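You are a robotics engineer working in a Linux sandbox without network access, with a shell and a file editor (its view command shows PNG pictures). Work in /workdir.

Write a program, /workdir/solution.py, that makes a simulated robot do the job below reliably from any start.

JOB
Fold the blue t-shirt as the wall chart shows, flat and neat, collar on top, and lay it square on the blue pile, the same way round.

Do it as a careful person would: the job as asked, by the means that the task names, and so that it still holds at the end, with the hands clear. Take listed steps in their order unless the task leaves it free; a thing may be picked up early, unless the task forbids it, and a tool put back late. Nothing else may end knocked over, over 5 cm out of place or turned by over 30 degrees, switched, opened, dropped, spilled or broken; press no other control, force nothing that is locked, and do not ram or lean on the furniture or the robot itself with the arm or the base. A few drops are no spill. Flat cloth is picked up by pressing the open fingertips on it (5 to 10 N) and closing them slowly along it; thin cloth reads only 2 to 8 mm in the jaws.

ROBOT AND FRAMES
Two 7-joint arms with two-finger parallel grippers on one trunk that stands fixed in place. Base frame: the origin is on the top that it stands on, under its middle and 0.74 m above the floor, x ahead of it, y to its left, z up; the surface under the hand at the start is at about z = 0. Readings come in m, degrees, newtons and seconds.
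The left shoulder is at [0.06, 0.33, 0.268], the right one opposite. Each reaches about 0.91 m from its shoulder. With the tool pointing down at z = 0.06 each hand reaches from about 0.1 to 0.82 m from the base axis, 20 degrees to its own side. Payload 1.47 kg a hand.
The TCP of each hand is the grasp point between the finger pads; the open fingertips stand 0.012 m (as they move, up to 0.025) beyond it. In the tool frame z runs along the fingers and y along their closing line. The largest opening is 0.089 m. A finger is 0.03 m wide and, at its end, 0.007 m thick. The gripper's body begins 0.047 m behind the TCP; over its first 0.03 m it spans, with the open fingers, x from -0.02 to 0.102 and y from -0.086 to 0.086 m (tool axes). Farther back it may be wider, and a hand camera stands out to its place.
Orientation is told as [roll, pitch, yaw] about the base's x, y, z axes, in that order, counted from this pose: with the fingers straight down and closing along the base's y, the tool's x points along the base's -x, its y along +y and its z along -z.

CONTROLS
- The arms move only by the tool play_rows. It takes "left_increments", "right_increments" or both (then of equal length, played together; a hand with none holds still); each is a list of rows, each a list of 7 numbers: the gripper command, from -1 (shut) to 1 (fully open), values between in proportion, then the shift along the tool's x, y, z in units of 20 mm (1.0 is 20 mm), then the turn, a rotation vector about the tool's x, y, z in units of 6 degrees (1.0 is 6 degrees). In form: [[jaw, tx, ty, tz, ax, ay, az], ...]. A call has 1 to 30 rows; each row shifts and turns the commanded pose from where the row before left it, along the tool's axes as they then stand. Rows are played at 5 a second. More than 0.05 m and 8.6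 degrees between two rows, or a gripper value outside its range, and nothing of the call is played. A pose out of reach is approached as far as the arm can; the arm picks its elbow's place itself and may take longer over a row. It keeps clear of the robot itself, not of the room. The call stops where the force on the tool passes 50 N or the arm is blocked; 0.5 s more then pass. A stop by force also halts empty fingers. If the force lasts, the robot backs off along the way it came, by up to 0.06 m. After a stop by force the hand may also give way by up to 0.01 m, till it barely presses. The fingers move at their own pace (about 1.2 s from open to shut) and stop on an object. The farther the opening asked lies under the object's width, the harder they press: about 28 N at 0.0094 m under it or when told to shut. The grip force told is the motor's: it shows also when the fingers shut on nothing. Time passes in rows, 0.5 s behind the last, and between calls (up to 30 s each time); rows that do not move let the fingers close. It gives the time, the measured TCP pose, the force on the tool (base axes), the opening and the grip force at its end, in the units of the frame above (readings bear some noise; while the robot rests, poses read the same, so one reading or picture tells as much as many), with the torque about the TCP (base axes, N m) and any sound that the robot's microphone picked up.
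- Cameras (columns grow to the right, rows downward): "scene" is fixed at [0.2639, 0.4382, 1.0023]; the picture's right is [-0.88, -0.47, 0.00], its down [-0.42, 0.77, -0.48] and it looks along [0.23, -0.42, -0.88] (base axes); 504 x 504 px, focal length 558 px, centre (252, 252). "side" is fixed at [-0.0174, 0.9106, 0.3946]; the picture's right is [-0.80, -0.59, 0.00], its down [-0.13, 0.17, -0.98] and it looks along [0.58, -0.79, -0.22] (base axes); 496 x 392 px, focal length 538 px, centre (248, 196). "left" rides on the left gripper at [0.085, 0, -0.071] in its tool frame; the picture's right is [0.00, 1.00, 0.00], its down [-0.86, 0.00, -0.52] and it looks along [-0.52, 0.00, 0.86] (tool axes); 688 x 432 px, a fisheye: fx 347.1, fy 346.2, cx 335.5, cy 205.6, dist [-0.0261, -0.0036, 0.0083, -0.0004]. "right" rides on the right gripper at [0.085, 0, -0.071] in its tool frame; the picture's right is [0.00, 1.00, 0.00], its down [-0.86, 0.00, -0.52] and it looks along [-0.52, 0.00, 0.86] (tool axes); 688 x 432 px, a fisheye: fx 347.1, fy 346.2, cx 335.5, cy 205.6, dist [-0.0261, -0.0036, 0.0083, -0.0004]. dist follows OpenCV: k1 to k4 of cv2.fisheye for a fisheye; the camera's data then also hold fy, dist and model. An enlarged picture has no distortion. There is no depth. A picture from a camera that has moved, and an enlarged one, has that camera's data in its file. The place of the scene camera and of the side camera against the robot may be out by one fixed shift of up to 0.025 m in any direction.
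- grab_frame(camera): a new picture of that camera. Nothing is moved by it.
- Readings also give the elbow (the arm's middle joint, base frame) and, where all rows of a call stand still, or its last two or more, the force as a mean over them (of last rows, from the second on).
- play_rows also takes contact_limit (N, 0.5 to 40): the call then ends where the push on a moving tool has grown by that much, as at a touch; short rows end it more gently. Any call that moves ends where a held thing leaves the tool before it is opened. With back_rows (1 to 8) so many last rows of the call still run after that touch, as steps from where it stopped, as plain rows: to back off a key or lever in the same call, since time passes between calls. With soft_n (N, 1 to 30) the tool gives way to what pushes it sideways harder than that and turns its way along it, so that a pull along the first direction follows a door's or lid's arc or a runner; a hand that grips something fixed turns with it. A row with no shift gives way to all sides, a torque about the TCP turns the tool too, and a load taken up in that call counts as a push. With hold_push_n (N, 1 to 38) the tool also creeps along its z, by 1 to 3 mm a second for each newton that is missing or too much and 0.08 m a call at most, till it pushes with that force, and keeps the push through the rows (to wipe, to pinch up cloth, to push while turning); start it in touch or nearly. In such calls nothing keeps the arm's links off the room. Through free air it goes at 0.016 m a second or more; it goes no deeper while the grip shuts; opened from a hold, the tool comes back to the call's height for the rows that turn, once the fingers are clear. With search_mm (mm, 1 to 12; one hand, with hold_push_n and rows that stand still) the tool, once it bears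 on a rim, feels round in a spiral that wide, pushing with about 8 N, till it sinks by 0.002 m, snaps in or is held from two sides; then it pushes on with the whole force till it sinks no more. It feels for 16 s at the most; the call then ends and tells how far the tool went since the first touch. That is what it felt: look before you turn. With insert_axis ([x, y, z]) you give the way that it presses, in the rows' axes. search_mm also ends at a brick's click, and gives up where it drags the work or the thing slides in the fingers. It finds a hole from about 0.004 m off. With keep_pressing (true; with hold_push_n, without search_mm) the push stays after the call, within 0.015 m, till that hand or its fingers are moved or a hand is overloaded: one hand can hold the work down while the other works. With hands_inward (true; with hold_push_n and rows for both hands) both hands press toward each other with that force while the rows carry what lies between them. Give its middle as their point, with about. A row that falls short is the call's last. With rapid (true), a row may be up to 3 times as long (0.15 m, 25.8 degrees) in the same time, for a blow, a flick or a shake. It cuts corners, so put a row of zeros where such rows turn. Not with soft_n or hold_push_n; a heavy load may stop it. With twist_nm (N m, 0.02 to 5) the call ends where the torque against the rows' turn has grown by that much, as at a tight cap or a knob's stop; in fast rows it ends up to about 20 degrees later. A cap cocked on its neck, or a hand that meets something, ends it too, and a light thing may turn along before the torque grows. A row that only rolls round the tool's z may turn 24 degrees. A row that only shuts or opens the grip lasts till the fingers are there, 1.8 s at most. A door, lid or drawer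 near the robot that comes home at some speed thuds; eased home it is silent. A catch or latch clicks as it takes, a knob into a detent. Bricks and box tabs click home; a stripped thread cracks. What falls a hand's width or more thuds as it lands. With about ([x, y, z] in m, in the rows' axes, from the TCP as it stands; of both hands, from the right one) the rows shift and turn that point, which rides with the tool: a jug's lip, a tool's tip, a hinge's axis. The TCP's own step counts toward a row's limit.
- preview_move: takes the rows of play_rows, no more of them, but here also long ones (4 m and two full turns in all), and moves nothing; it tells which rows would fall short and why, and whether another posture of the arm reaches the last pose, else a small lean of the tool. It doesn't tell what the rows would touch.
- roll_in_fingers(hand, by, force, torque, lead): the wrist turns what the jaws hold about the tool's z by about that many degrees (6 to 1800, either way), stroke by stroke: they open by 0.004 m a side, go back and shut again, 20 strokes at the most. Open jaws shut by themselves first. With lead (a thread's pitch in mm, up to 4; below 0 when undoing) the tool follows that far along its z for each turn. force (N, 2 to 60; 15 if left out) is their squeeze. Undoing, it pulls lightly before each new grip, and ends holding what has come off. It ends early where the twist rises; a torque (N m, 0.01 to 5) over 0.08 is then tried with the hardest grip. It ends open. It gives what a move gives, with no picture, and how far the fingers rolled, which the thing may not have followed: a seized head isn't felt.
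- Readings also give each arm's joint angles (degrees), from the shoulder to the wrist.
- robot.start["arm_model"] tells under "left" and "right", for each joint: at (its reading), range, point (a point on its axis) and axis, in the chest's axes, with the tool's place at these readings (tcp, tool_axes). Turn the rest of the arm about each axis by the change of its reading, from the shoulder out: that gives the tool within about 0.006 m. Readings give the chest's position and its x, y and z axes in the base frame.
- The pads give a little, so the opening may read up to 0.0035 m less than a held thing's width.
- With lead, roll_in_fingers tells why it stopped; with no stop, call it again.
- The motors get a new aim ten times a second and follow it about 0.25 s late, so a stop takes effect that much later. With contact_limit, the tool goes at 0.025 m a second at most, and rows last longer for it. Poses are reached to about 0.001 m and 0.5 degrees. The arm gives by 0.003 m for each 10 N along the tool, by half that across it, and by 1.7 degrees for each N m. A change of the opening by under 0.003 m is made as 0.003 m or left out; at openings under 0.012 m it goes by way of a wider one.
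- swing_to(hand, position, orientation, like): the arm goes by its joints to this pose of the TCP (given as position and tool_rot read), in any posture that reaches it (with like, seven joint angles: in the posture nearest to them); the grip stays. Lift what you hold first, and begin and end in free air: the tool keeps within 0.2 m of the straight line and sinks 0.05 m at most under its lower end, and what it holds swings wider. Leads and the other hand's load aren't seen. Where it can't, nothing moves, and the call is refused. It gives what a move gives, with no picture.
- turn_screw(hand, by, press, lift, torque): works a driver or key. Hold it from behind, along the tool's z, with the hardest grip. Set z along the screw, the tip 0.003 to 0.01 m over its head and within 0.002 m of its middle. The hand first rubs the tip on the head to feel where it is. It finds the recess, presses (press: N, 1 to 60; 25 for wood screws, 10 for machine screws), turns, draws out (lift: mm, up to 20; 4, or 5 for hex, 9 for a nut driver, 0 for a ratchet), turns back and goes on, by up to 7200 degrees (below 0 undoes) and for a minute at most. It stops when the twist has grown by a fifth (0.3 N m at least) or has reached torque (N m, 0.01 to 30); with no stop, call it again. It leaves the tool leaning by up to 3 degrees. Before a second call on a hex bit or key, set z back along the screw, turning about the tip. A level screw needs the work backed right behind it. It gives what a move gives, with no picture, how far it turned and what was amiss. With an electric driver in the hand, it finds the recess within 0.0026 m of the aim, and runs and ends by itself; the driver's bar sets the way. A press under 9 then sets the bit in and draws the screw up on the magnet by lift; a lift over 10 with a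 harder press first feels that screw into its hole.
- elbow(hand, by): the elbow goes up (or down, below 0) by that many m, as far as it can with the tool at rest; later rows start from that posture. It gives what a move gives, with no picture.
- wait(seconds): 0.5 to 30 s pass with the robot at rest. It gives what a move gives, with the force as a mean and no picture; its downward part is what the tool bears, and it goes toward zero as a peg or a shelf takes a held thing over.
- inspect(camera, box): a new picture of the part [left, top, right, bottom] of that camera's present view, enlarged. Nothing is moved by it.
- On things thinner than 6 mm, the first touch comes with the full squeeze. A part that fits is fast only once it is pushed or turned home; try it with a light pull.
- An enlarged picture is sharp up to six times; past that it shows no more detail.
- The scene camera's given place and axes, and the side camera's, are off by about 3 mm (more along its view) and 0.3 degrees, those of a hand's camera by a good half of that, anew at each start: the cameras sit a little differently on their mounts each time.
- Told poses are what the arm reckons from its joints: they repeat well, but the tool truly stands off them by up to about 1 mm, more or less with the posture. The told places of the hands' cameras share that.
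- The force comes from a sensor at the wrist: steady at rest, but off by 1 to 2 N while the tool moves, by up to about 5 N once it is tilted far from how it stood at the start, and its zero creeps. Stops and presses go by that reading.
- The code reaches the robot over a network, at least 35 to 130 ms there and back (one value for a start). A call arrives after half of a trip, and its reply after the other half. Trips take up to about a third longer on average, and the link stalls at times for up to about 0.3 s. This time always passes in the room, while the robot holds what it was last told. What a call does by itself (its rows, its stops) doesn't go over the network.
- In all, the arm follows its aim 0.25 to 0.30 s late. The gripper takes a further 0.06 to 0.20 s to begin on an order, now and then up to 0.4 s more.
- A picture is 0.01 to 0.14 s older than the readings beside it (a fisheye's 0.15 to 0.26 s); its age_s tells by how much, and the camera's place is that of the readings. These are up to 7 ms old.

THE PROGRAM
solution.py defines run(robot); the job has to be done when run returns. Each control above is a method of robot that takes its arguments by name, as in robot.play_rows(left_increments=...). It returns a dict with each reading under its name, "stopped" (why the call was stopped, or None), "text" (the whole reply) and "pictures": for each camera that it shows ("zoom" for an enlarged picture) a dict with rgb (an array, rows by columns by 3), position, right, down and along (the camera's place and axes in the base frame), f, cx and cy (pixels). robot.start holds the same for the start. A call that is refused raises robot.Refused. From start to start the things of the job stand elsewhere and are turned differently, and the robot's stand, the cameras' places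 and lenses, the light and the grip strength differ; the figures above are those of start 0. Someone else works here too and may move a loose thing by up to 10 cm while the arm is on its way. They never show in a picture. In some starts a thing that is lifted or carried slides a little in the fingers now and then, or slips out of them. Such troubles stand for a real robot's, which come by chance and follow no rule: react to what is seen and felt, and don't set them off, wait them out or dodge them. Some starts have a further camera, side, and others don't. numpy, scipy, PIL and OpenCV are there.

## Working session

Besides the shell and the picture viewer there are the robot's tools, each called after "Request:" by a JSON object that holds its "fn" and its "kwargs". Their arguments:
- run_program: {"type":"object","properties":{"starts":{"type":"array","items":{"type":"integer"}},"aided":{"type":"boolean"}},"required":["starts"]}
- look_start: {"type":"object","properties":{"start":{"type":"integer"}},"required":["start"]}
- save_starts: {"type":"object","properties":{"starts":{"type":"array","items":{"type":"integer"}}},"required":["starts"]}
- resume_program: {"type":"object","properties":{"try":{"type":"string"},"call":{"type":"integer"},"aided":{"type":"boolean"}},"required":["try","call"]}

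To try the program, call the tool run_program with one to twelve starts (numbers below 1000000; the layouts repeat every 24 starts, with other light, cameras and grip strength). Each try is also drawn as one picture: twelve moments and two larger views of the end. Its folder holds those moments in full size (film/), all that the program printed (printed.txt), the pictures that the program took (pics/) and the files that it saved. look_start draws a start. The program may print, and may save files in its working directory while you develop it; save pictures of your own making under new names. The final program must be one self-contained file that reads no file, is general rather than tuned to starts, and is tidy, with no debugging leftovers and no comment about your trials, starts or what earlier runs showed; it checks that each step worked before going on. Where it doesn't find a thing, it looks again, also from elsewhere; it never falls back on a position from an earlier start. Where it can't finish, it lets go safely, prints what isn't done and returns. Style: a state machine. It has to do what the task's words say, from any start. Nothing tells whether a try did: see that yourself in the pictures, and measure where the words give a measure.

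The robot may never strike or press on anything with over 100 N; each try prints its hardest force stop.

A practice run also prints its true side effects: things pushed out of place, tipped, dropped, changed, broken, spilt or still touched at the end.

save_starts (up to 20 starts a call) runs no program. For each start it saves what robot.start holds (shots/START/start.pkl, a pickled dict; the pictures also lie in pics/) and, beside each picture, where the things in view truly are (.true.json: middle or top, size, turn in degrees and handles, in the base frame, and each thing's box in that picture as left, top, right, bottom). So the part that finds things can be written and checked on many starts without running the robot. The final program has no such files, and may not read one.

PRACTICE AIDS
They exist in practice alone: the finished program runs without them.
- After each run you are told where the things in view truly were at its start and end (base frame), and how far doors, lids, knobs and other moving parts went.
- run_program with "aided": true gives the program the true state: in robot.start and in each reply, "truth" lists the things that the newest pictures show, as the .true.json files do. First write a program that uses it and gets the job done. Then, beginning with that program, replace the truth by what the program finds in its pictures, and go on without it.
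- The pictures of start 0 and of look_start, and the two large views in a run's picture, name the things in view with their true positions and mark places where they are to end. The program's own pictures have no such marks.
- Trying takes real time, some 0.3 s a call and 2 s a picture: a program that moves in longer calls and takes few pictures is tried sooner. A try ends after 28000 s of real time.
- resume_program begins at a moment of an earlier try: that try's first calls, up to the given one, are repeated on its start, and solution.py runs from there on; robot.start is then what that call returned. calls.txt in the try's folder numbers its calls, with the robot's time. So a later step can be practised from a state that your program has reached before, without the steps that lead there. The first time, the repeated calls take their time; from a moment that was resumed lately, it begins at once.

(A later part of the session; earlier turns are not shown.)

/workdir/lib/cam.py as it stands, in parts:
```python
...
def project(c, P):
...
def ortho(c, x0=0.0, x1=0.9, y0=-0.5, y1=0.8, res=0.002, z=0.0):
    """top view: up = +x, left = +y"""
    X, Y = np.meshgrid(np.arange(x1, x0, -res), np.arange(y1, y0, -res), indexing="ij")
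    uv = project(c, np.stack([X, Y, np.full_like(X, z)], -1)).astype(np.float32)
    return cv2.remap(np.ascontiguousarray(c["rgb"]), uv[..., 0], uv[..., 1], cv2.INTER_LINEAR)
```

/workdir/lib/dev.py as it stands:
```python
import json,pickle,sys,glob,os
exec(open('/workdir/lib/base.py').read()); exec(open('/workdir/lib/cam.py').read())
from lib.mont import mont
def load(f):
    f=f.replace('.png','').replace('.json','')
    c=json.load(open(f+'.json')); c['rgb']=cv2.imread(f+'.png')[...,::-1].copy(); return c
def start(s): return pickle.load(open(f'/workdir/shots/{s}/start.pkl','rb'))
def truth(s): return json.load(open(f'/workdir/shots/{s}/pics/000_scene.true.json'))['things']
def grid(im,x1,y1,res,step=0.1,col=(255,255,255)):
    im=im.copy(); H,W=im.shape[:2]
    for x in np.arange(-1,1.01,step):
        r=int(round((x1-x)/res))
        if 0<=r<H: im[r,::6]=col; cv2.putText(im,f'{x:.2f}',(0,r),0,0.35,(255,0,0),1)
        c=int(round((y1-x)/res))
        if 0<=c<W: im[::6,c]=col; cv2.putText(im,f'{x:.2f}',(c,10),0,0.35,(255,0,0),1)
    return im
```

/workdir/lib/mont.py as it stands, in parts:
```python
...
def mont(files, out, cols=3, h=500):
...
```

```bash
cd /workdir; python3 - <<EOF
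from lib.dev import *
ims=[];i2=[]
for s in (5,7,9,12,13,14,17,18,23,3):
    R=f'runs/006_start{s}/'
    c=load(sorted(glob.glob(R+'pics/*_left.png'))[-1]); o=ortho(c,0.15,0.72,-0.12,0.6,0.0018)[...,::-1].copy(); cv2.putText(o,str(s),(4,25),0,0.9,(0,0,255),2); ims.append(o)
    fs=sorted(glob.glob(R+'pics/*_right.png'))[1:]
    i2.append(np.hstack([cv2.imread(f)[::-1,::-1][:,200:500] for f in fs]))
    L=open(R+'log.txt').read().split('\n')
    print(s,[l for l in L if l.startswith('tip')][0][-22:],[l[-12:] for l in L if 'shut' in l][-1], [l[:60] for l in L if 'short' in l or 'length' in l], L[-3][:20])
mont(ims,'v/a.png',4,316); mont(i2,'v/b.png',3,250)
EOF
cut -c1-170 runs/006_start5/log.txt | tail -22
```

```text
5 2] [0.41  0.278 0.094] 1, 0.3] w0.0 ["   short {'left': 0.0054} [array([  3.,   6.,  42.,  48.,  -", 'length 0.4858997826326589'] #20 [496s t=43.2] lo
7 8] [0.333 0.266 0.07 ] 2, 0.4] w0.0 ["   short {'left': 0.0045} [array([ 12.,   5.,  29.,  49.,  -", 'length 0.5023779420198053'] #20 [539s t=44.7] lo
9 1] [0.378 0.249 0.097] 5, 0.4] w0.7 ['length 0.47069448201721165'] #20 [512s t=49.5] lo
12  ] [0.391 0.301 0.093] , -3.5] w0.0 ['length 0.49367717915320014'] #20 [487s t=44.2] lo
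13 7] [0.361 0.157 0.144] 4, 0.4] w3.5 ["   short {'left': 0.0044} [array([ 30.,   5.,   8.,  47.,  -", 'length 0.40286331768808314'] #20 [482s t=39.0] lo
14 5] [0.384 0.167 0.142] 0, 0.1] w2.5 ["   short {'left': 0.0046} [array([ 12.,   7.,  31.,  46.,  -", 'length 0.4071633016814758'] #20 [528s t=41.1] lo
17 8] [0.329 0.116 0.129] 7, 0.1] w2.4 ["   short {'left': 0.0044} [array([ 53.,   4., -17.,  50.,   ", 'length 0.41516433621965404'] #20 [495s t=38.1] lo
18 2] [0.33  0.08  0.135] , -0.6] w2.9 ["   short {'left': 0.0054} [array([ 52.,   4., -16.,  49.,   ", 'length 0.40911759881576965'] #20 [486s t=42.1] lo
23 4] [0.339 0.174 0.066] , -0.7] w3.6 ["   short {'left': 0.0056} [array([ 63.,   5., -28.,  49.,   ", 'length 0.4828917350404132'] #20 [568s t=45.5] lo
3  ] [0.395 0.085 0.114] , -0.1] w3.5 ["   short {'left': 0.0044} [array([ 13.,   4.,  27.,  49.,  -", 'length 0.4307325631085192'] #20 [421s t=40.2] lo
#2 [6s t=3.8] home  | l [0.27  0.271 0.4  ] [0 0 0] F[0.3, -0.2, 0.2] w88.8 | r [ 0.3   -0.221  0.4  ] [0 0 0] F[0.3, 0.1, -0.1] w88.8
left [11.8, -47.3, 1.9, 126.3, 1.6, 101.0, 13.0]
right [16.1, -39.4, 4.7, 122.3, 3.4, 96.7, 20.3]
#3 [10s t=7.2] go  | l [0.27  0.271 0.4  ] [0 0 0] F[0.3, -0.2, 0.2] w88.8 | r [ 0.36 -0.22  0.25] [-90   0  60] F[0.1, -0.2, 0.3] w88.8
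#4 [18s t=9.7] over  | l [0.342 0.121 0.033] [48  0  0] F[-0.1, -0.3, 0.0] w40.0 | r [ 0.36 -0.22  0.25] [-90   0  59] F[0.1, -0.1, 0.3] w88.8
#5 [29s t=10.7] press  | l [0.342 0.12  0.028] [48  0  0] F[-0.3, 0.3, 1.3] w40.0 | r [ 0.36 -0.22  0.25] [-90   0  59] F[0.0, 0.0, 0.3] w88.8
#6 [149s t=17.9] shut  | l [0.345 0.119 0.028] [48  1  0] F[0.7, -1.5, 7.0] w2.8 | r [ 0.36 -0.22  0.25] [-90   0  59] F[0.0, -0.1, 0.3] w88.8
#7 [209s t=21.7] lift  | l [0.361 0.097 0.576] [48  0  0] F[0.1, 0.0, -0.6] w2.8 | r [ 0.36 -0.22  0.25] [-90   0  59] F[-0.1, -0.2, 0.3] w88.8
   short {'left': 0.0054} [array([  3.,   6.,  42.,  48.,  -6., 127.,  90.])] chest axes: [[1.0, 0.0, 0.0], [0.0, 1.0, 0.0], [0.0, 0.0, 1.0]]
   truth [[0.307, 0.116, 0.274], [0.393, 0.106, 0.115], [0.392, 0.193, 0.116], [0.38, 0.06, 0.527]] [0.303, 0.123, 0.298] 0.12 0.564
#9 [230s t=23.3] go  | l [0.362 0.097 0.576] [48  0  0] F[0.1, 0.0, -0.5] w2.8 | r [ 0.458 -0.042  0.162] [-89  -1  59] F[-0.4, 0.3, 0.1] w88.8
   truth [[0.326, 0.154, 0.274], [0.378, 0.07, 0.118], [0.44, 0.126, 0.114], [0.374, 0.061, 0.52]] [0.326, 0.162, 0.297] 0.12 0.564
tip [0.388 0.098 0.122] [0.436 0.106 0.112] [0.41  0.278 0.094]
#11 [263s t=25.6] reach  | l [0.362 0.097 0.576] [48  0  0] F[-0.1, 0.0, -0.4] w2.8 | r [0.411 0.278 0.116] [-90  -1  59] F[0.1, -0.1, 0.3] w88.8
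#13 [292s t=27.8] shut  | l [0.362 0.097 0.576] [48  0  0] F[-0.1, 0.0, -0.5] w2.8 | r [0.41  0.278 0.117] [-90   0  60] F[0.0, 0.1, 0.3] w0.0
length 0.4858997826326589
#15 [387s t=34.0] stretch  | l [0.252 0.456 0.38 ] [-90   0   0] F[0.2, 0.0, -0.1] w2.4 | r [ 0.25  -0.03   0.379] [-90   0   0] F[0.1, 0.4, 0.1] w0.0
   truth [[0.264, 0.446, 0.063], [0.338, 0.329, 0.001], [0.389, 0.368, 0.001], [0.238, 0.492, 0.315]] [0.252, 0.489, 0.094] 0.18 0.368
#18 [453s t=37.5] lay  | l [0.581 0.456 0.035] [-90   0   0] F[-0.1, -0.7, 0.1] w2.4 | r [ 0.581 -0.029  0.035] [-90   0   0] F[0.0, 0.4, 0.3] w0.0
#19 [490s t=40.1] free  | l [0.549 0.455 0.15 ] [-90   0   0] F[-0.1, -0.7, 0.0] w60.3 | r [ 0.549 -0.03   0.15 ] [-90   0   0] F[0.3, 0.3, 0.2] w60.3
#20 [496s t=43.2] look  | l [0.381 0.219 0.466] [ 0 18  0] F[0.1, 0.0, 0.0] w88.8 | r [ 0.35  -0.2    0.301] [0 0 0] F[0.4, 0.2, 0.3] w60.3
   truth [[0.297, 0.458, 0.01], [0.351, 0.332, 0.001], [0.389, 0.366, 0.001], [0.542, 0.495, 0.001]] [0.341, 0.509, 0.002] 0.29 0.062
```

View /workdir/v/a.png

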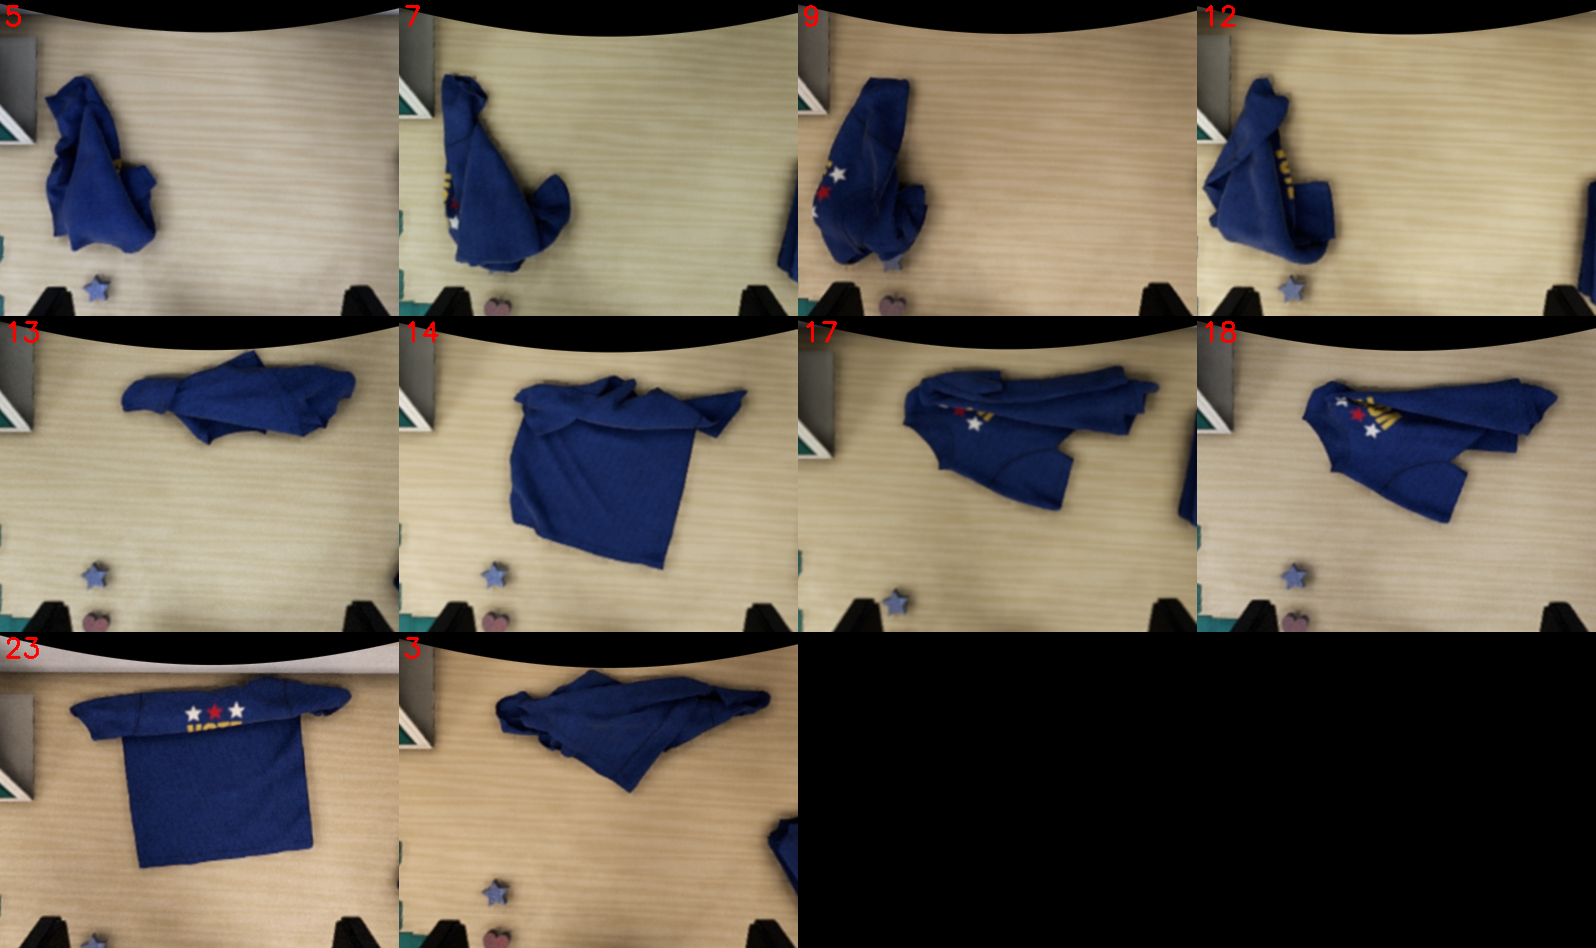

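View /workdir/v/b.png

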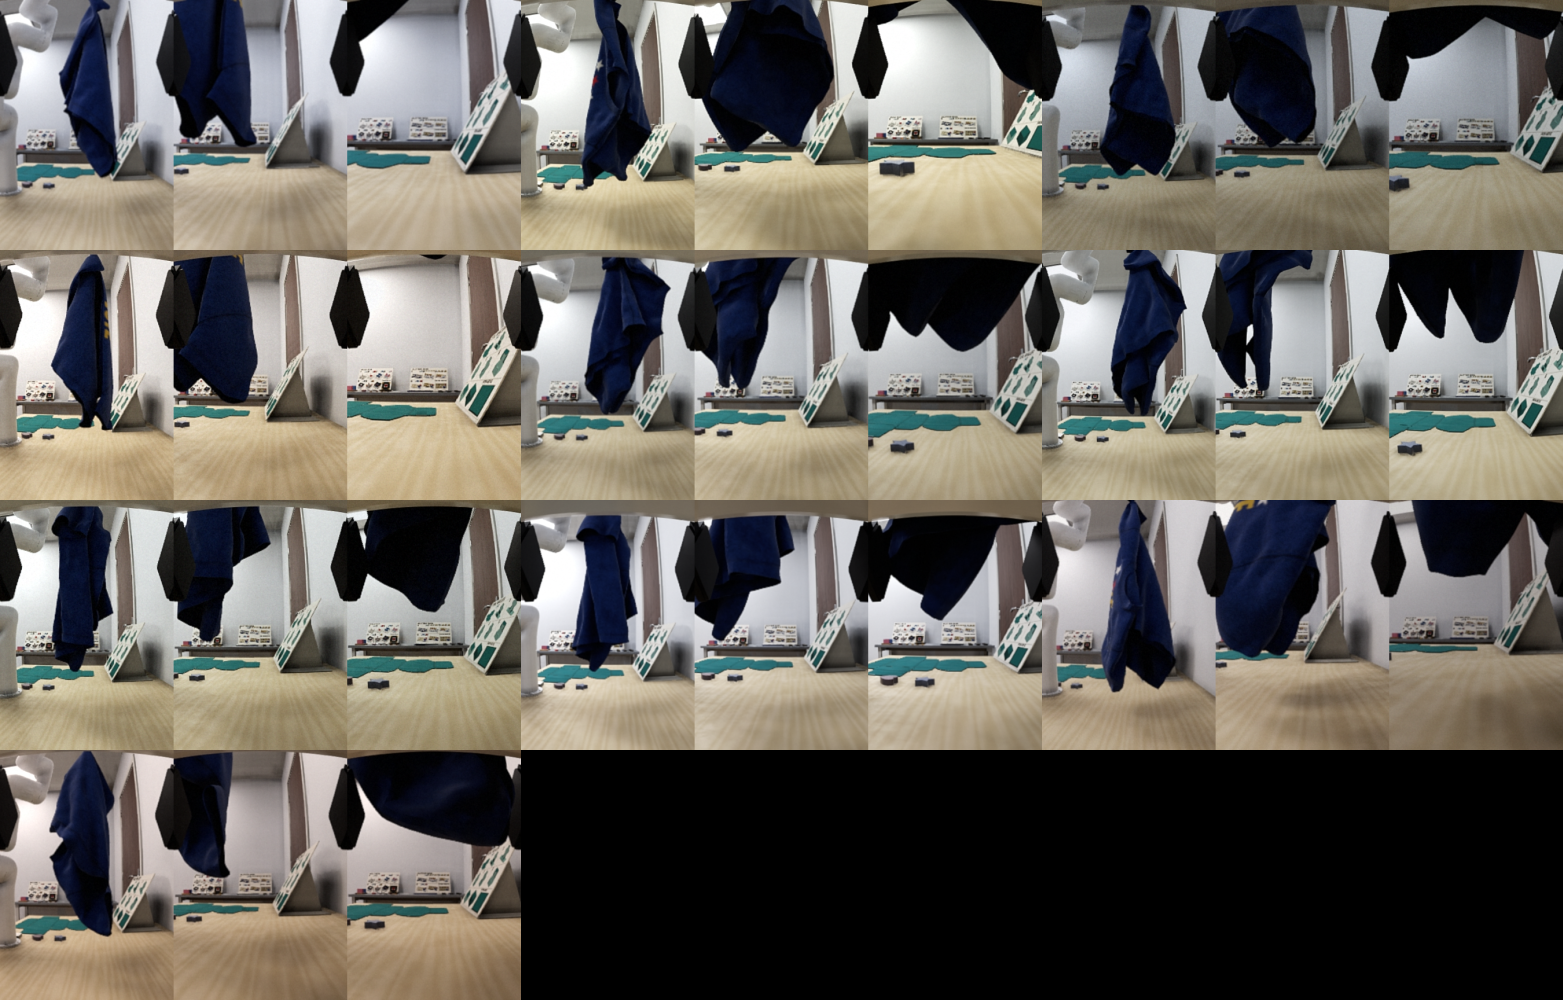

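```bash
cd /workdir; python3 - <<EOF
from lib.dev import *
ims=[]
for s,(x0,x1,y0,y1) in ((18,(0.3,0.62,0.0,0.42)),(23,(0.27,0.65,-0.05,0.49))):
    R=f'runs/006_start{s}/'
    c=load(sorted(glob.glob(R+'pics/*_left.png'))[-1]); o=ortho(c,x0,x1,y0,y1,0.0006,0.003); o=np.clip(o*1.8,0,255).astype(np.uint8); ims.append(grid(o,x1,y1,0.0006,0.05)[...,::-1].copy())
H=max(i.shape[0] for i in ims)
cv2.imwrite('v/a.png',np.hstack([np.pad(i,((0,H-i.shape[0]),(0,0),(0,0))) for i in ims]))
EOF
```

```text
(no output)
```

View /workdir/v/a.png

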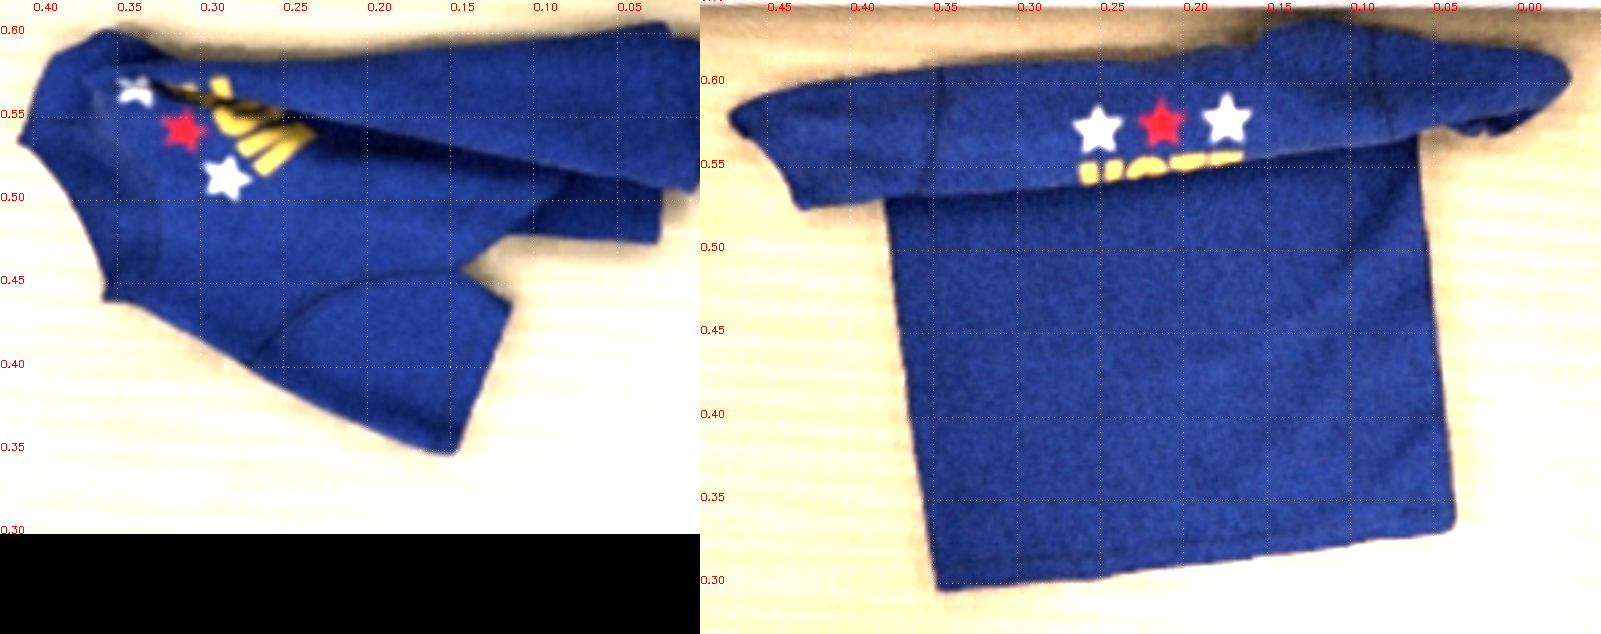

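```bash
cd /workdir
cat > lib/shape.py <<'EOF'
from scipy import ndimage
CELL = 0.002
X0, Y0, NX, NY = 0.0, -0.55, 450, 650
def cell_xy(ij): return np.asarray(ij, float) * CELL + [X0, Y0]
def xy_cell(p):
    ij = np.rint((np.asarray(p)[..., :2] - [X0, Y0]) / CELL).astype(int)
    return np.clip(ij[..., 0], 0, NX - 1), np.clip(ij[..., 1], 0, NY - 1)
GRID = cell_xy(np.moveaxis(np.mgrid[:NX, :NY], 0, -1))
def top_view(c, z=0.003):
    uv = project(c, np.dstack([GRID, np.full((NX, NY), z)])).astype(np.float32)
    return cv2.remap(np.ascontiguousarray(c["rgb"]), uv[..., 0], uv[..., 1], cv2.INTER_LINEAR)
def colours(rgb):
    im = cv2.GaussianBlur(rgb, (0, 0), 0.6).astype(np.float32)
    r, g, b = im[..., 0], im[..., 1], im[..., 2]
    navy = (b > 1.35 * g + 2) & (b > 1.6 * r + 2)
    gold = (r > 1.9 * b + 10) & (g > 1.6 * b + 10)
    red = (r > 2.0 * g + 15)
    return navy, gold, red
def turned(pts, ang):
    c, s = np.cos(ang), np.sin(ang)
    return np.stack([pts[..., 0] * c - pts[..., 1] * s, pts[..., 0] * s + pts[..., 1] * c], -1)
def resample(pts, step, closed):
    pts = np.vstack([pts, pts[:1]]) if closed else np.asarray(pts)
    s = np.r_[0, np.cumsum(np.linalg.norm(np.diff(pts, axis=0), axis=1))]
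    t = np.linspace(0, s[-1], int(s[-1] / step) + 1, endpoint=not closed)
    return np.stack([np.interp(t, s, pts[:, k]) for k in (0, 1)], -1)
def normals(pts, closed, span=2):
    i = np.arange(len(pts))
    d = pts[(i + span) % len(pts)] - pts[i - span] if closed else pts[np.minimum(i + span, len(pts) - 1)] - pts[np.maximum(i - span, 0)]
    d /= np.linalg.norm(d, axis=1, keepdims=True) + 1e-12
    return np.stack([d[:, 1], -d[:, 0]], -1)
class Outline:
    def __init__(self, mask):
        self.mask = mask
        rim = max(cv2.findContours(mask.astype(np.uint8), cv2.RETR_EXTERNAL, cv2.CHAIN_APPROX_NONE)[0], key=len)[:, 0, ::-1]
        rim = ndimage.gaussian_filter1d(cell_xy(rim), 1.0, axis=0, mode="wrap")
        if np.sum(rim[:, 0] * np.roll(rim[:, 1], -1) - rim[:, 1] * np.roll(rim[:, 0], -1)) < 0: rim = rim[::-1]
        self.pts = resample(rim, 0.002, True)
        self.normal = normals(self.pts, True, 4)
        self.pts += self.normal * CELL / 2
        index = np.full((NX, NY), -1); index[xy_cell(self.pts)] = np.arange(len(self.pts))
        self.nearest = index[tuple(ndimage.distance_transform_edt(index < 0, return_distances=False, return_indices=True))]
        self.area = mask.sum() * CELL**2
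        self.middle = GRID[mask].mean(0)
    def gaps(self, pts, nrm):
        k = self.nearest[xy_cell(pts)]
        return k, np.linalg.norm(self.pts[k] - pts, axis=-1), np.sum(self.normal[k] * nrm, -1)
    def settle(self, pts, nrm, pose, reach=(0.02, 0.014, 0.01, 0.007, 0.005, 0.005)):
        pose = np.array(pose, float)
        for r in reach:
            p, n = turned(pts, pose[2]) + pose[:2], turned(nrm, pose[2])
            k, d, agree = self.gaps(p, n)
            w = (agree > 0.7) / (1 + (d / r) ** 2) ** 2
            mid = p.mean(0); q = p - mid
            J = np.stack([n[:, 0], n[:, 1], q[:, 0] * n[:, 1] - q[:, 1] * n[:, 0]], -1)
            x = np.linalg.solve(J.T @ (J * w[:, None]) + np.diag([0.05, 0.05, 0.0005]), J.T @ (w * np.sum((self.pts[k] - p) * n, 1)))
            pose = np.array([*(mid + turned(pose[:2] - mid, x[2]) + x[:2]), pose[2] + x[2]])
        _, d, agree = self.gaps(turned(pts, pose[2]) + pose[:2], turned(nrm, pose[2]))
        return pose, (agree > 0.8) / (1 + (d / 0.005) ** 4)
    def find(self, part):
        pts, nrm = part
        p, n = self.pts[::3], self.normal[::3]
        anchors = np.linspace(3, len(pts) - 4, 7).astype(int)
        ang = (np.arctan2(n[:, 1], n[:, 0])[:, None] - np.arctan2(nrm[anchors, 1], nrm[anchors, 0])).ravel()
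        org = np.repeat(p, len(anchors), 0) - turned(np.tile(pts[anchors], (len(p), 1)), ang)
        _, d, agree = self.gaps(turned(pts[None, ::2], ang[:, None]) + org[:, None], turned(nrm[None, ::2], ang[:, None]))
        score = np.mean((agree > 0.7) / (1 + (d / 0.012) ** 2), 1)
        fits = [self.settle(pts, nrm, [*org[i], ang[i]]) for i in np.argsort(-score)[:12]]
        pose, hit = max(fits, key=lambda f: f[1].mean())
        return pose, hit.mean()
LENGTH = 0.45
HALF = np.array([(0, 0), (0, 0.157), (0.10, 0.157), (LENGTH - 0.185, 0.157), (LENGTH - 0.2, 0.191), (LENGTH - 0.121, 0.247), (LENGTH - 0.085, 0.196), (LENGTH - 0.049, 0.135), (LENGTH - 0.005, 0.064), (LENGTH, 0.055), (LENGTH - 0.010, 0.03), (LENGTH - 0.013, 0)])
def part(*pts):
    p = resample(np.vstack(pts), 0.005, False)
    return p, normals(p, False)
FLIP = np.array([1, -1])
PARTS = {"hem": part(HALF[2::-1], HALF[1:3] * FLIP),
         "collar": part(HALF[6:] * FLIP, HALF[-2:5:-1]),
         "sleeveA": part(HALF[3:] * FLIP, HALF[-2:-4:-1]),
         "sleeveB": part(HALF[-3:] * FLIP, HALF[-2:2:-1]),
         "whole": part(HALF * FLIP, HALF[-2::-1])}
def shirt_mask(c, ignore=None):
    navy, gold, red = colours(top_view(c))
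    m = navy | gold | red
    if ignore is not None: m &= ~ignore
    m = ndimage.binary_opening(ndimage.binary_fill_holes(ndimage.binary_closing(m)))
    lab, n = ndimage.label(m)
    size = ndimage.sum(navy, lab, np.arange(1, n + 1))
    return lab == 1 + np.argmax(size)
EOF
cat >> lib/dev.py <<'EOF'
exec(open('/workdir/lib/shape.py').read())
def show(im,box=(0.1,0.78,-0.15,0.62),k=1.0,marks=(),text=None):
    """grid image -> display (up=+x,left=+y), bgr"""
    i0,j0=xy_cell(np.array([box[0],box[2]])); i1,j1=xy_cell(np.array([box[1],box[3]]))
    o=cv2.resize(np.ascontiguousarray(im[i0:i1,j0:j1][::-1,::-1,::-1]),None,fx=k,fy=k,interpolation=cv2.INTER_CUBIC)
    for pts,col in marks:
        for p in np.atleast_2d(pts):
            cv2.circle(o,(int(((j1-1)-(p[1]-Y0)/CELL+.5)*k),int(((i1-1)-(p[0]-X0)/CELL+.5)*k)),1 if np.ndim(pts)>1 else 4,col,-1)
    for n,t in enumerate((text or '').split('\n')): cv2.putText(o,t,(3,14+15*n),0,0.45,(0,0,255),1)
    return o
EOF
cat > t.py <<'EOF'
from lib.dev import *
ims=[]
for s in (5,7,9,12,13,14,17,18,23,3):
    R=f'runs/006_start{s}/'
    c=load(sorted(glob.glob(R+'pics/*_left.png'))[-1]); t=time.time()
    O=Outline(shirt_mask(c,GRID[...,1]<-0.07)); marks=[];txt=f'{s} {O.area:.3f}\n'
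    for (k,P),col in zip(PARTS.items(),[(0,255,0),(0,255,255),(255,0,255),(255,255,0),None]):
        pose,sc=O.find(P); txt+=f'{k[0]}{k[-1]} {sc:.2f} '
        if col and sc>0.6: marks.append((turned(P[0],pose[2])+pose[:2],col))
    print(time.time()-t)
    ims.append(show(top_view(c),marks=marks,text=txt))
mont(ims,'v/a.png',4,340)
EOF
python3 t.py
```

```text
0.1076498031616211
0.10177254676818848
0.09873008728027344
0.09775066375732422
0.09923887252807617
0.11173224449157715
0.11136412620544434
0.10908031463623047
0.12341928482055664
0.10449504852294922
```

View /workdir/v/a.png

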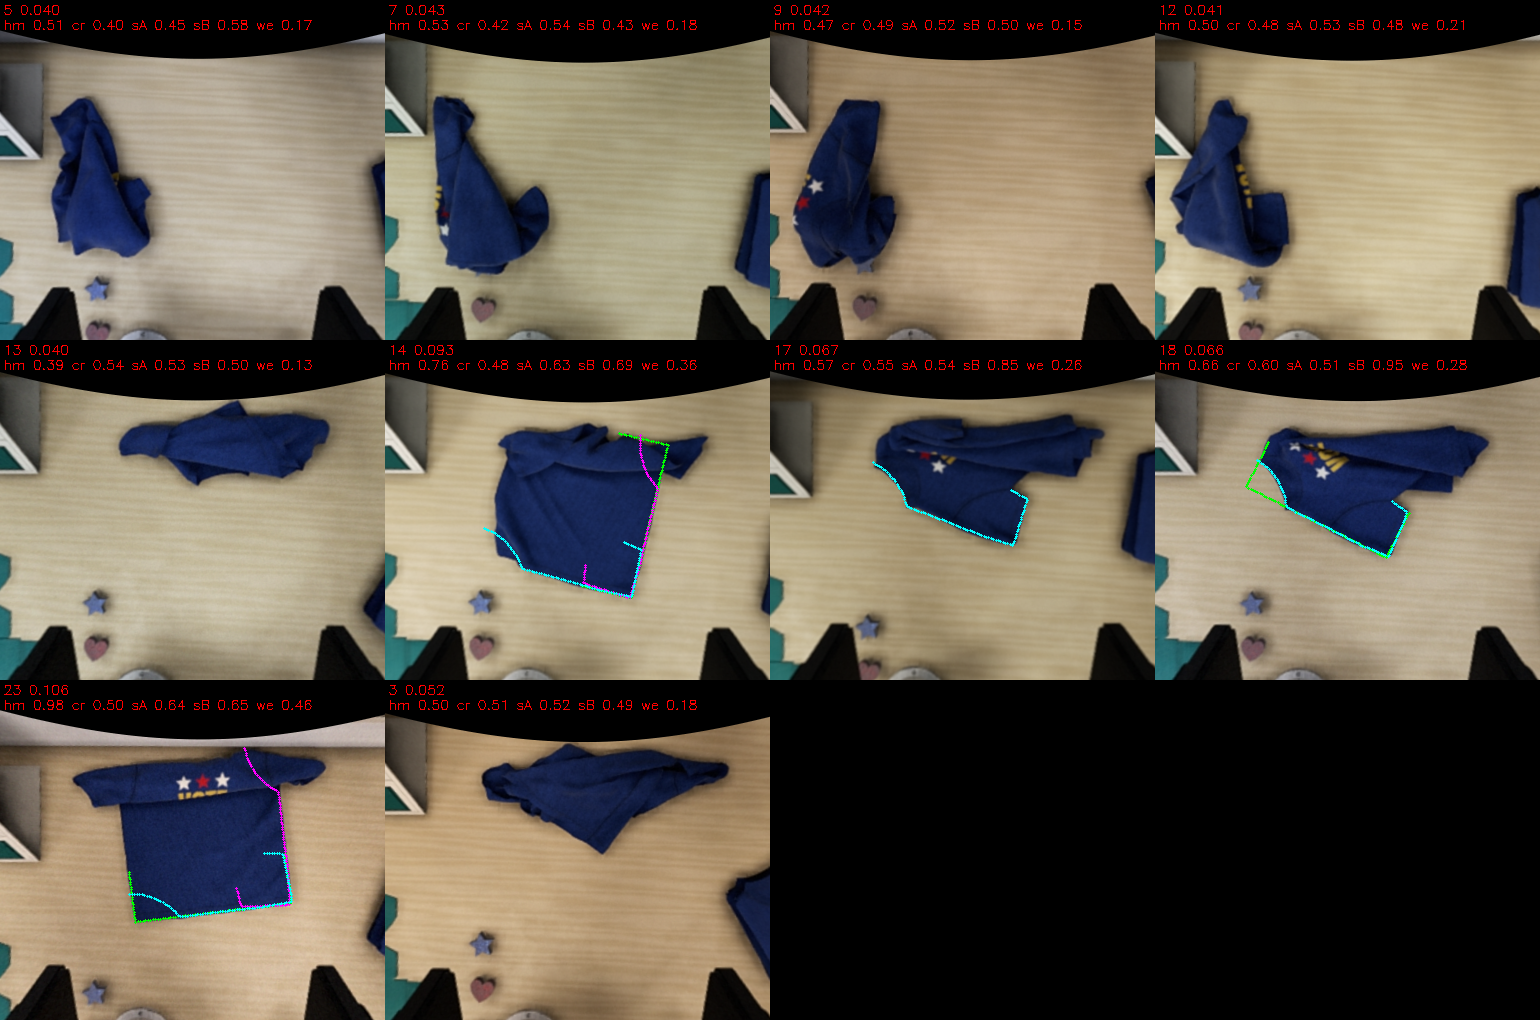

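```bash
cd /workdir; ls; cat lib/base.py lib/cam.py
```

```text
__pycache__
e1.py
e2.py
e3.py
lib
pics
runs
shots
solution.py
start0
t.py
v
import time
import numpy as np
import cv2
from scipy.spatial.transform import Rotation as Rot
np.set_printoptions(precision=3, suppress=True, linewidth=200)
HANDS = ("left", "right")
SHOULDER = {"left": np.array([0.06, 0.33, 0.268]), "right": np.array([0.06, -0.33, 0.268])}
SIDE = {"left": 1.0, "right": -1.0}
T0 = time.time()
def log(*a):
    with open("log.txt", "a") as f: print(*a, file=f)
def unit(v): v = np.asarray(v, float); return v / max(np.linalg.norm(v), 1e-9)
def heading(v): return float(np.degrees(np.arctan2(v[1], v[0])))
def toward(deg): return np.array([np.cos(np.radians(deg)), np.sin(np.radians(deg))])
def wrap(a): return (a + 180.0) % 360.0 - 180.0
def jaw_for(w): return float(np.clip(w / 0.0444 - 1, -1, 1))
def axes_of(turn, lean):
    return (Rot.from_rotvec([lean[1], -lean[0], 0.0], degrees=True) * Rot.from_euler("z", turn, degrees=True)).as_matrix() @ np.diag([1.0, -1.0, -1.0])
def pose_axes(q): return axes_of(q[3], q[4:6])

class Arms:
    """pose vector: x, y, z, turn, lean x, lean y, opening"""
    def __init__(self, robot):
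        self.robot = robot
        self.r = dict(robot.start)
        self.gap = {h: (0.0888 if self.r[h + "_opening"] > 0.085 else 0.0 if self.r[h + "_grip_force"] > 8 else self.r[h + "_opening"]) for h in HANDS}
        self.n = 0
    def call(self, name, tag="", **kw):
        rep = getattr(self.robot, name)(**kw)
        self.n += 1
        self.r.update(rep); r = self.r
        if name not in ("grab_frame", "inspect", "preview_move"):
            log(f"#{self.n} [{time.time()-T0:.0f}s t={r['time']:.1f}] {tag or name}", (rep.get('stopped') or '')[:60],
              *[f"| {h[0]} {self.pose(h)[:3]} {np.round(self.pose(h)[3:6]).astype(int)} F{r[h+'_wrist_force']} w{r[h+'_opening']*1000:.1f}" for h in HANDS])
        return rep
    def axes(self, h):
        return Rot.from_euler("xyz", self.r[h + "_tool_rot"], degrees=True).as_matrix() @ np.diag([-1.0, 1.0, -1.0])
    def pose(self, h):
        p = np.array(self.r[h + "_position"], float); R = self.axes(h)
        z = R[:, 2]; lean = unit(z[:2]) * np.degrees(np.arctan2(np.hypot(z[0], z[1]), -z[2]))
        turn = heading(Rot.from_rotvec([-lean[1], lean[0], 0.0], degrees=True).apply(R[:, 0]))
        guess = heading(p - SHOULDER[h]) + SIDE[h] * self.r[h + "_joint angles"][6]
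        return np.array([*p, guess + wrap(turn - guess), *lean, self.gap[h]])
    def at(self, h, p=None, turn=None, lean=None, gap=None, base=None):
        q = (self.pose(h) if base is None else base).copy()
        if p is not None: q[:3] = p
        if turn is not None: q[3] = turn
        if lean is not None: q[4:6] = lean
        if gap is not None: q[6] = gap
        return q
    def way(self, h, *steps):
        out = []
        for s in steps: out.append(self.at(h, base=out[-1] if out else None, **s))
        return out
    def rows(self, h, path):
        p, R = self.pose(h)[:3], self.axes(h)
        out = []
        for q in path:
            Q = pose_axes(q)
            out.append([jaw_for(q[6]), *(R.T @ (q[:3] - p) / 0.02).tolist(), *(Rot.from_matrix(R.T @ Q).as_rotvec(degrees=True) / 6).tolist()])
            p, R = q[:3], Q
        return out
    def go(self, tag="go", step=0.045, swing=8.0, still=0, **kw):
        goals = {h: kw.pop(h) for h in HANDS if h in kw}
        goals = {h: self.way(h, *(g if isinstance(g, list) else [g])) for h, g in goals.items()}
        legs = max(map(len, goals.values()))
        cur = {h: self.pose(h) for h in goals}; path = {h: [] for h in goals}
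        for k in range(legs):
            aim = {h: g[min(k, len(g) - 1)] for h, g in goals.items()}
            n = max([1] + [int(np.ceil(max(np.linalg.norm((aim[h] - cur[h])[:3]) / step, np.linalg.norm((aim[h] - cur[h])[3:6]) / swing) - 1e-6)) for h in goals])
            for h in goals:
                for i in range(1, n + 1):
                    q = cur[h] + (aim[h] - cur[h]) * i / n; q[6] = aim[h][6]; path[h].append(q)
            cur = aim
        for h in goals: path[h] += [path[h][-1]] * still
        for a in range(0, len(path[next(iter(goals))]), 30):
            rows = {h + "_increments": self.rows(h, path[h][a:a + 30]) for h in goals}
            for h in goals: self.gap[h] = path[h][a:a + 30][-1][6]
            rep = self.call("play_rows", tag, **rows, **kw)
            if rep["stopped"]: break
        err = {h: round(float(np.linalg.norm(self.pose(h)[:3] - cur[h][:3])), 4) for h in goals}
        if max(err.values()) > 0.004 and 'hold_push_n' not in kw and 'contact_limit' not in kw: log("   short", err, [np.round(self.r[h + "_joint angles"]) for h in goals], rep['text'].split('\n')[-1][:200])
        return rep
    def home(self):
        turns = {h: -SIDE[h] * self.r[h + "_joint angles"][6] for h in HANDS}
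        n = int(np.ceil(max(map(abs, turns.values())) / 23.0))
        self.call("play_rows", "spin", **{h + "_increments": [[1, 0, 0, 0, 0, 0, -t / n / 6]] * n for h, t in turns.items()})
        self.go("home", left=dict(p=(0.27, 0.27, 0.40), turn=0), right=dict(p=(0.30, -0.22, 0.40), turn=0))
        for h in HANDS:
            j = self.r[h + "_joint angles"]; log(h, j)
            if abs(j[2]) > 60 or abs(j[4]) > 60:
                self.call("swing_to", hand=h, position=self.r[h + "_position"], orientation=self.r[h + "_tool_rot"], like=[15, -35, 0, 125, 0, 90, 15]); log(h, self.r[h + "_joint angles"])
    def shut(self, hands, push=7, rows=4):
        self.call("play_rows", "shut", hold_push_n=push, **{h + "_increments": [[jaw_for(w), 0, 0, 0, 0, 0, 0] for w in np.linspace(self.gap[h], 0, rows + 1)] for h in hands})
        for h in hands: self.gap[h] = 0.0
    def grab(self, cam):
        return self.call("grab_frame", camera=cam)["pictures"][cam]
    def zoom(self, cam, box):
        W, H = (688, 432) if cam in HANDS else (504, 504) if cam == "scene" else (496, 392)
        box = np.clip(np.round(box), 0, [W, H, W, H])
        return self.call("inspect", camera=cam, box=[int(b) for b in box])["pictures"]["zoom"]
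def camera_pose(eye, turn, lean):
    """tool pose that puts the hand camera at eye"""
    return dict(p=np.asarray(eye, float) - axes_of(turn, lean) @ [0.085, 0, -0.071], turn=turn, lean=lean)
def shirt_truth(A): return [t for t in A.r['truth'] if t['name'] == 'blue t-shirt'][0]
def start_id(A):
    import hashlib
    return tuple(np.round(A.r['left_position'],3))
def cam_axes(c): return np.array([c["right"], c["down"], c["along"]], float)
def project(c, P):
    q = (np.asarray(P, float) - np.asarray(c["position"], float)) @ cam_axes(c).T
    if c.get("model") == "fisheye":
        r = np.hypot(q[..., 0], q[..., 1]); th = np.arctan2(r, q[..., 2]); k = c["dist"]
        s = th * (1 + k[0] * th**2 + k[1] * th**4 + k[2] * th**6 + k[3] * th**8) / np.maximum(r, 1e-9)
        s = np.where(th < 1.05, s, 1e6)
    else:
        s = np.where(q[..., 2] > 1e-3, 1 / np.maximum(q[..., 2], 1e-3), 1e6)
    return np.stack([c["cx"] + c["f"] * q[..., 0] * s, c["cy"] + c.get("fy", c["f"]) * q[..., 1] * s], -1)
def rays(c, uv):
    uv = np.asarray(uv, float)
    x = (uv[..., 0] - c["cx"]) / c["f"]; y = (uv[..., 1] - c["cy"]) / c.get("fy", c["f"])
    if c.get("model") == "fisheye":
        rd = np.hypot(x, y); th = rd.copy(); k = c["dist"]
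        for _ in range(6): th = rd / (1 + k[0] * th**2 + k[1] * th**4 + k[2] * th**6 + k[3] * th**8)
        s = np.sin(th) / np.maximum(rd, 1e-9)
        d = np.stack([x * s, y * s, np.cos(th)], -1)
    else:
        d = np.stack([x, y, np.ones_like(x)], -1); d /= np.linalg.norm(d, axis=-1, keepdims=True)
    return d @ cam_axes(c)
def on_plane(c, uv, z=0.0):
    d = rays(c, uv); o = np.asarray(c["position"], float)
    return o + d * ((z - o[2]) / d[..., 2])[..., None]
def ortho(c, x0=0.0, x1=0.9, y0=-0.5, y1=0.8, res=0.002, z=0.0):
    """top view: up = +x, left = +y"""
    X, Y = np.meshgrid(np.arange(x1, x0, -res), np.arange(y1, y0, -res), indexing="ij")
    uv = project(c, np.stack([X, Y, np.full_like(X, z)], -1)).astype(np.float32)
    return cv2.remap(np.ascontiguousarray(c["rgb"]), uv[..., 0], uv[..., 1], cv2.INTER_LINEAR)
```

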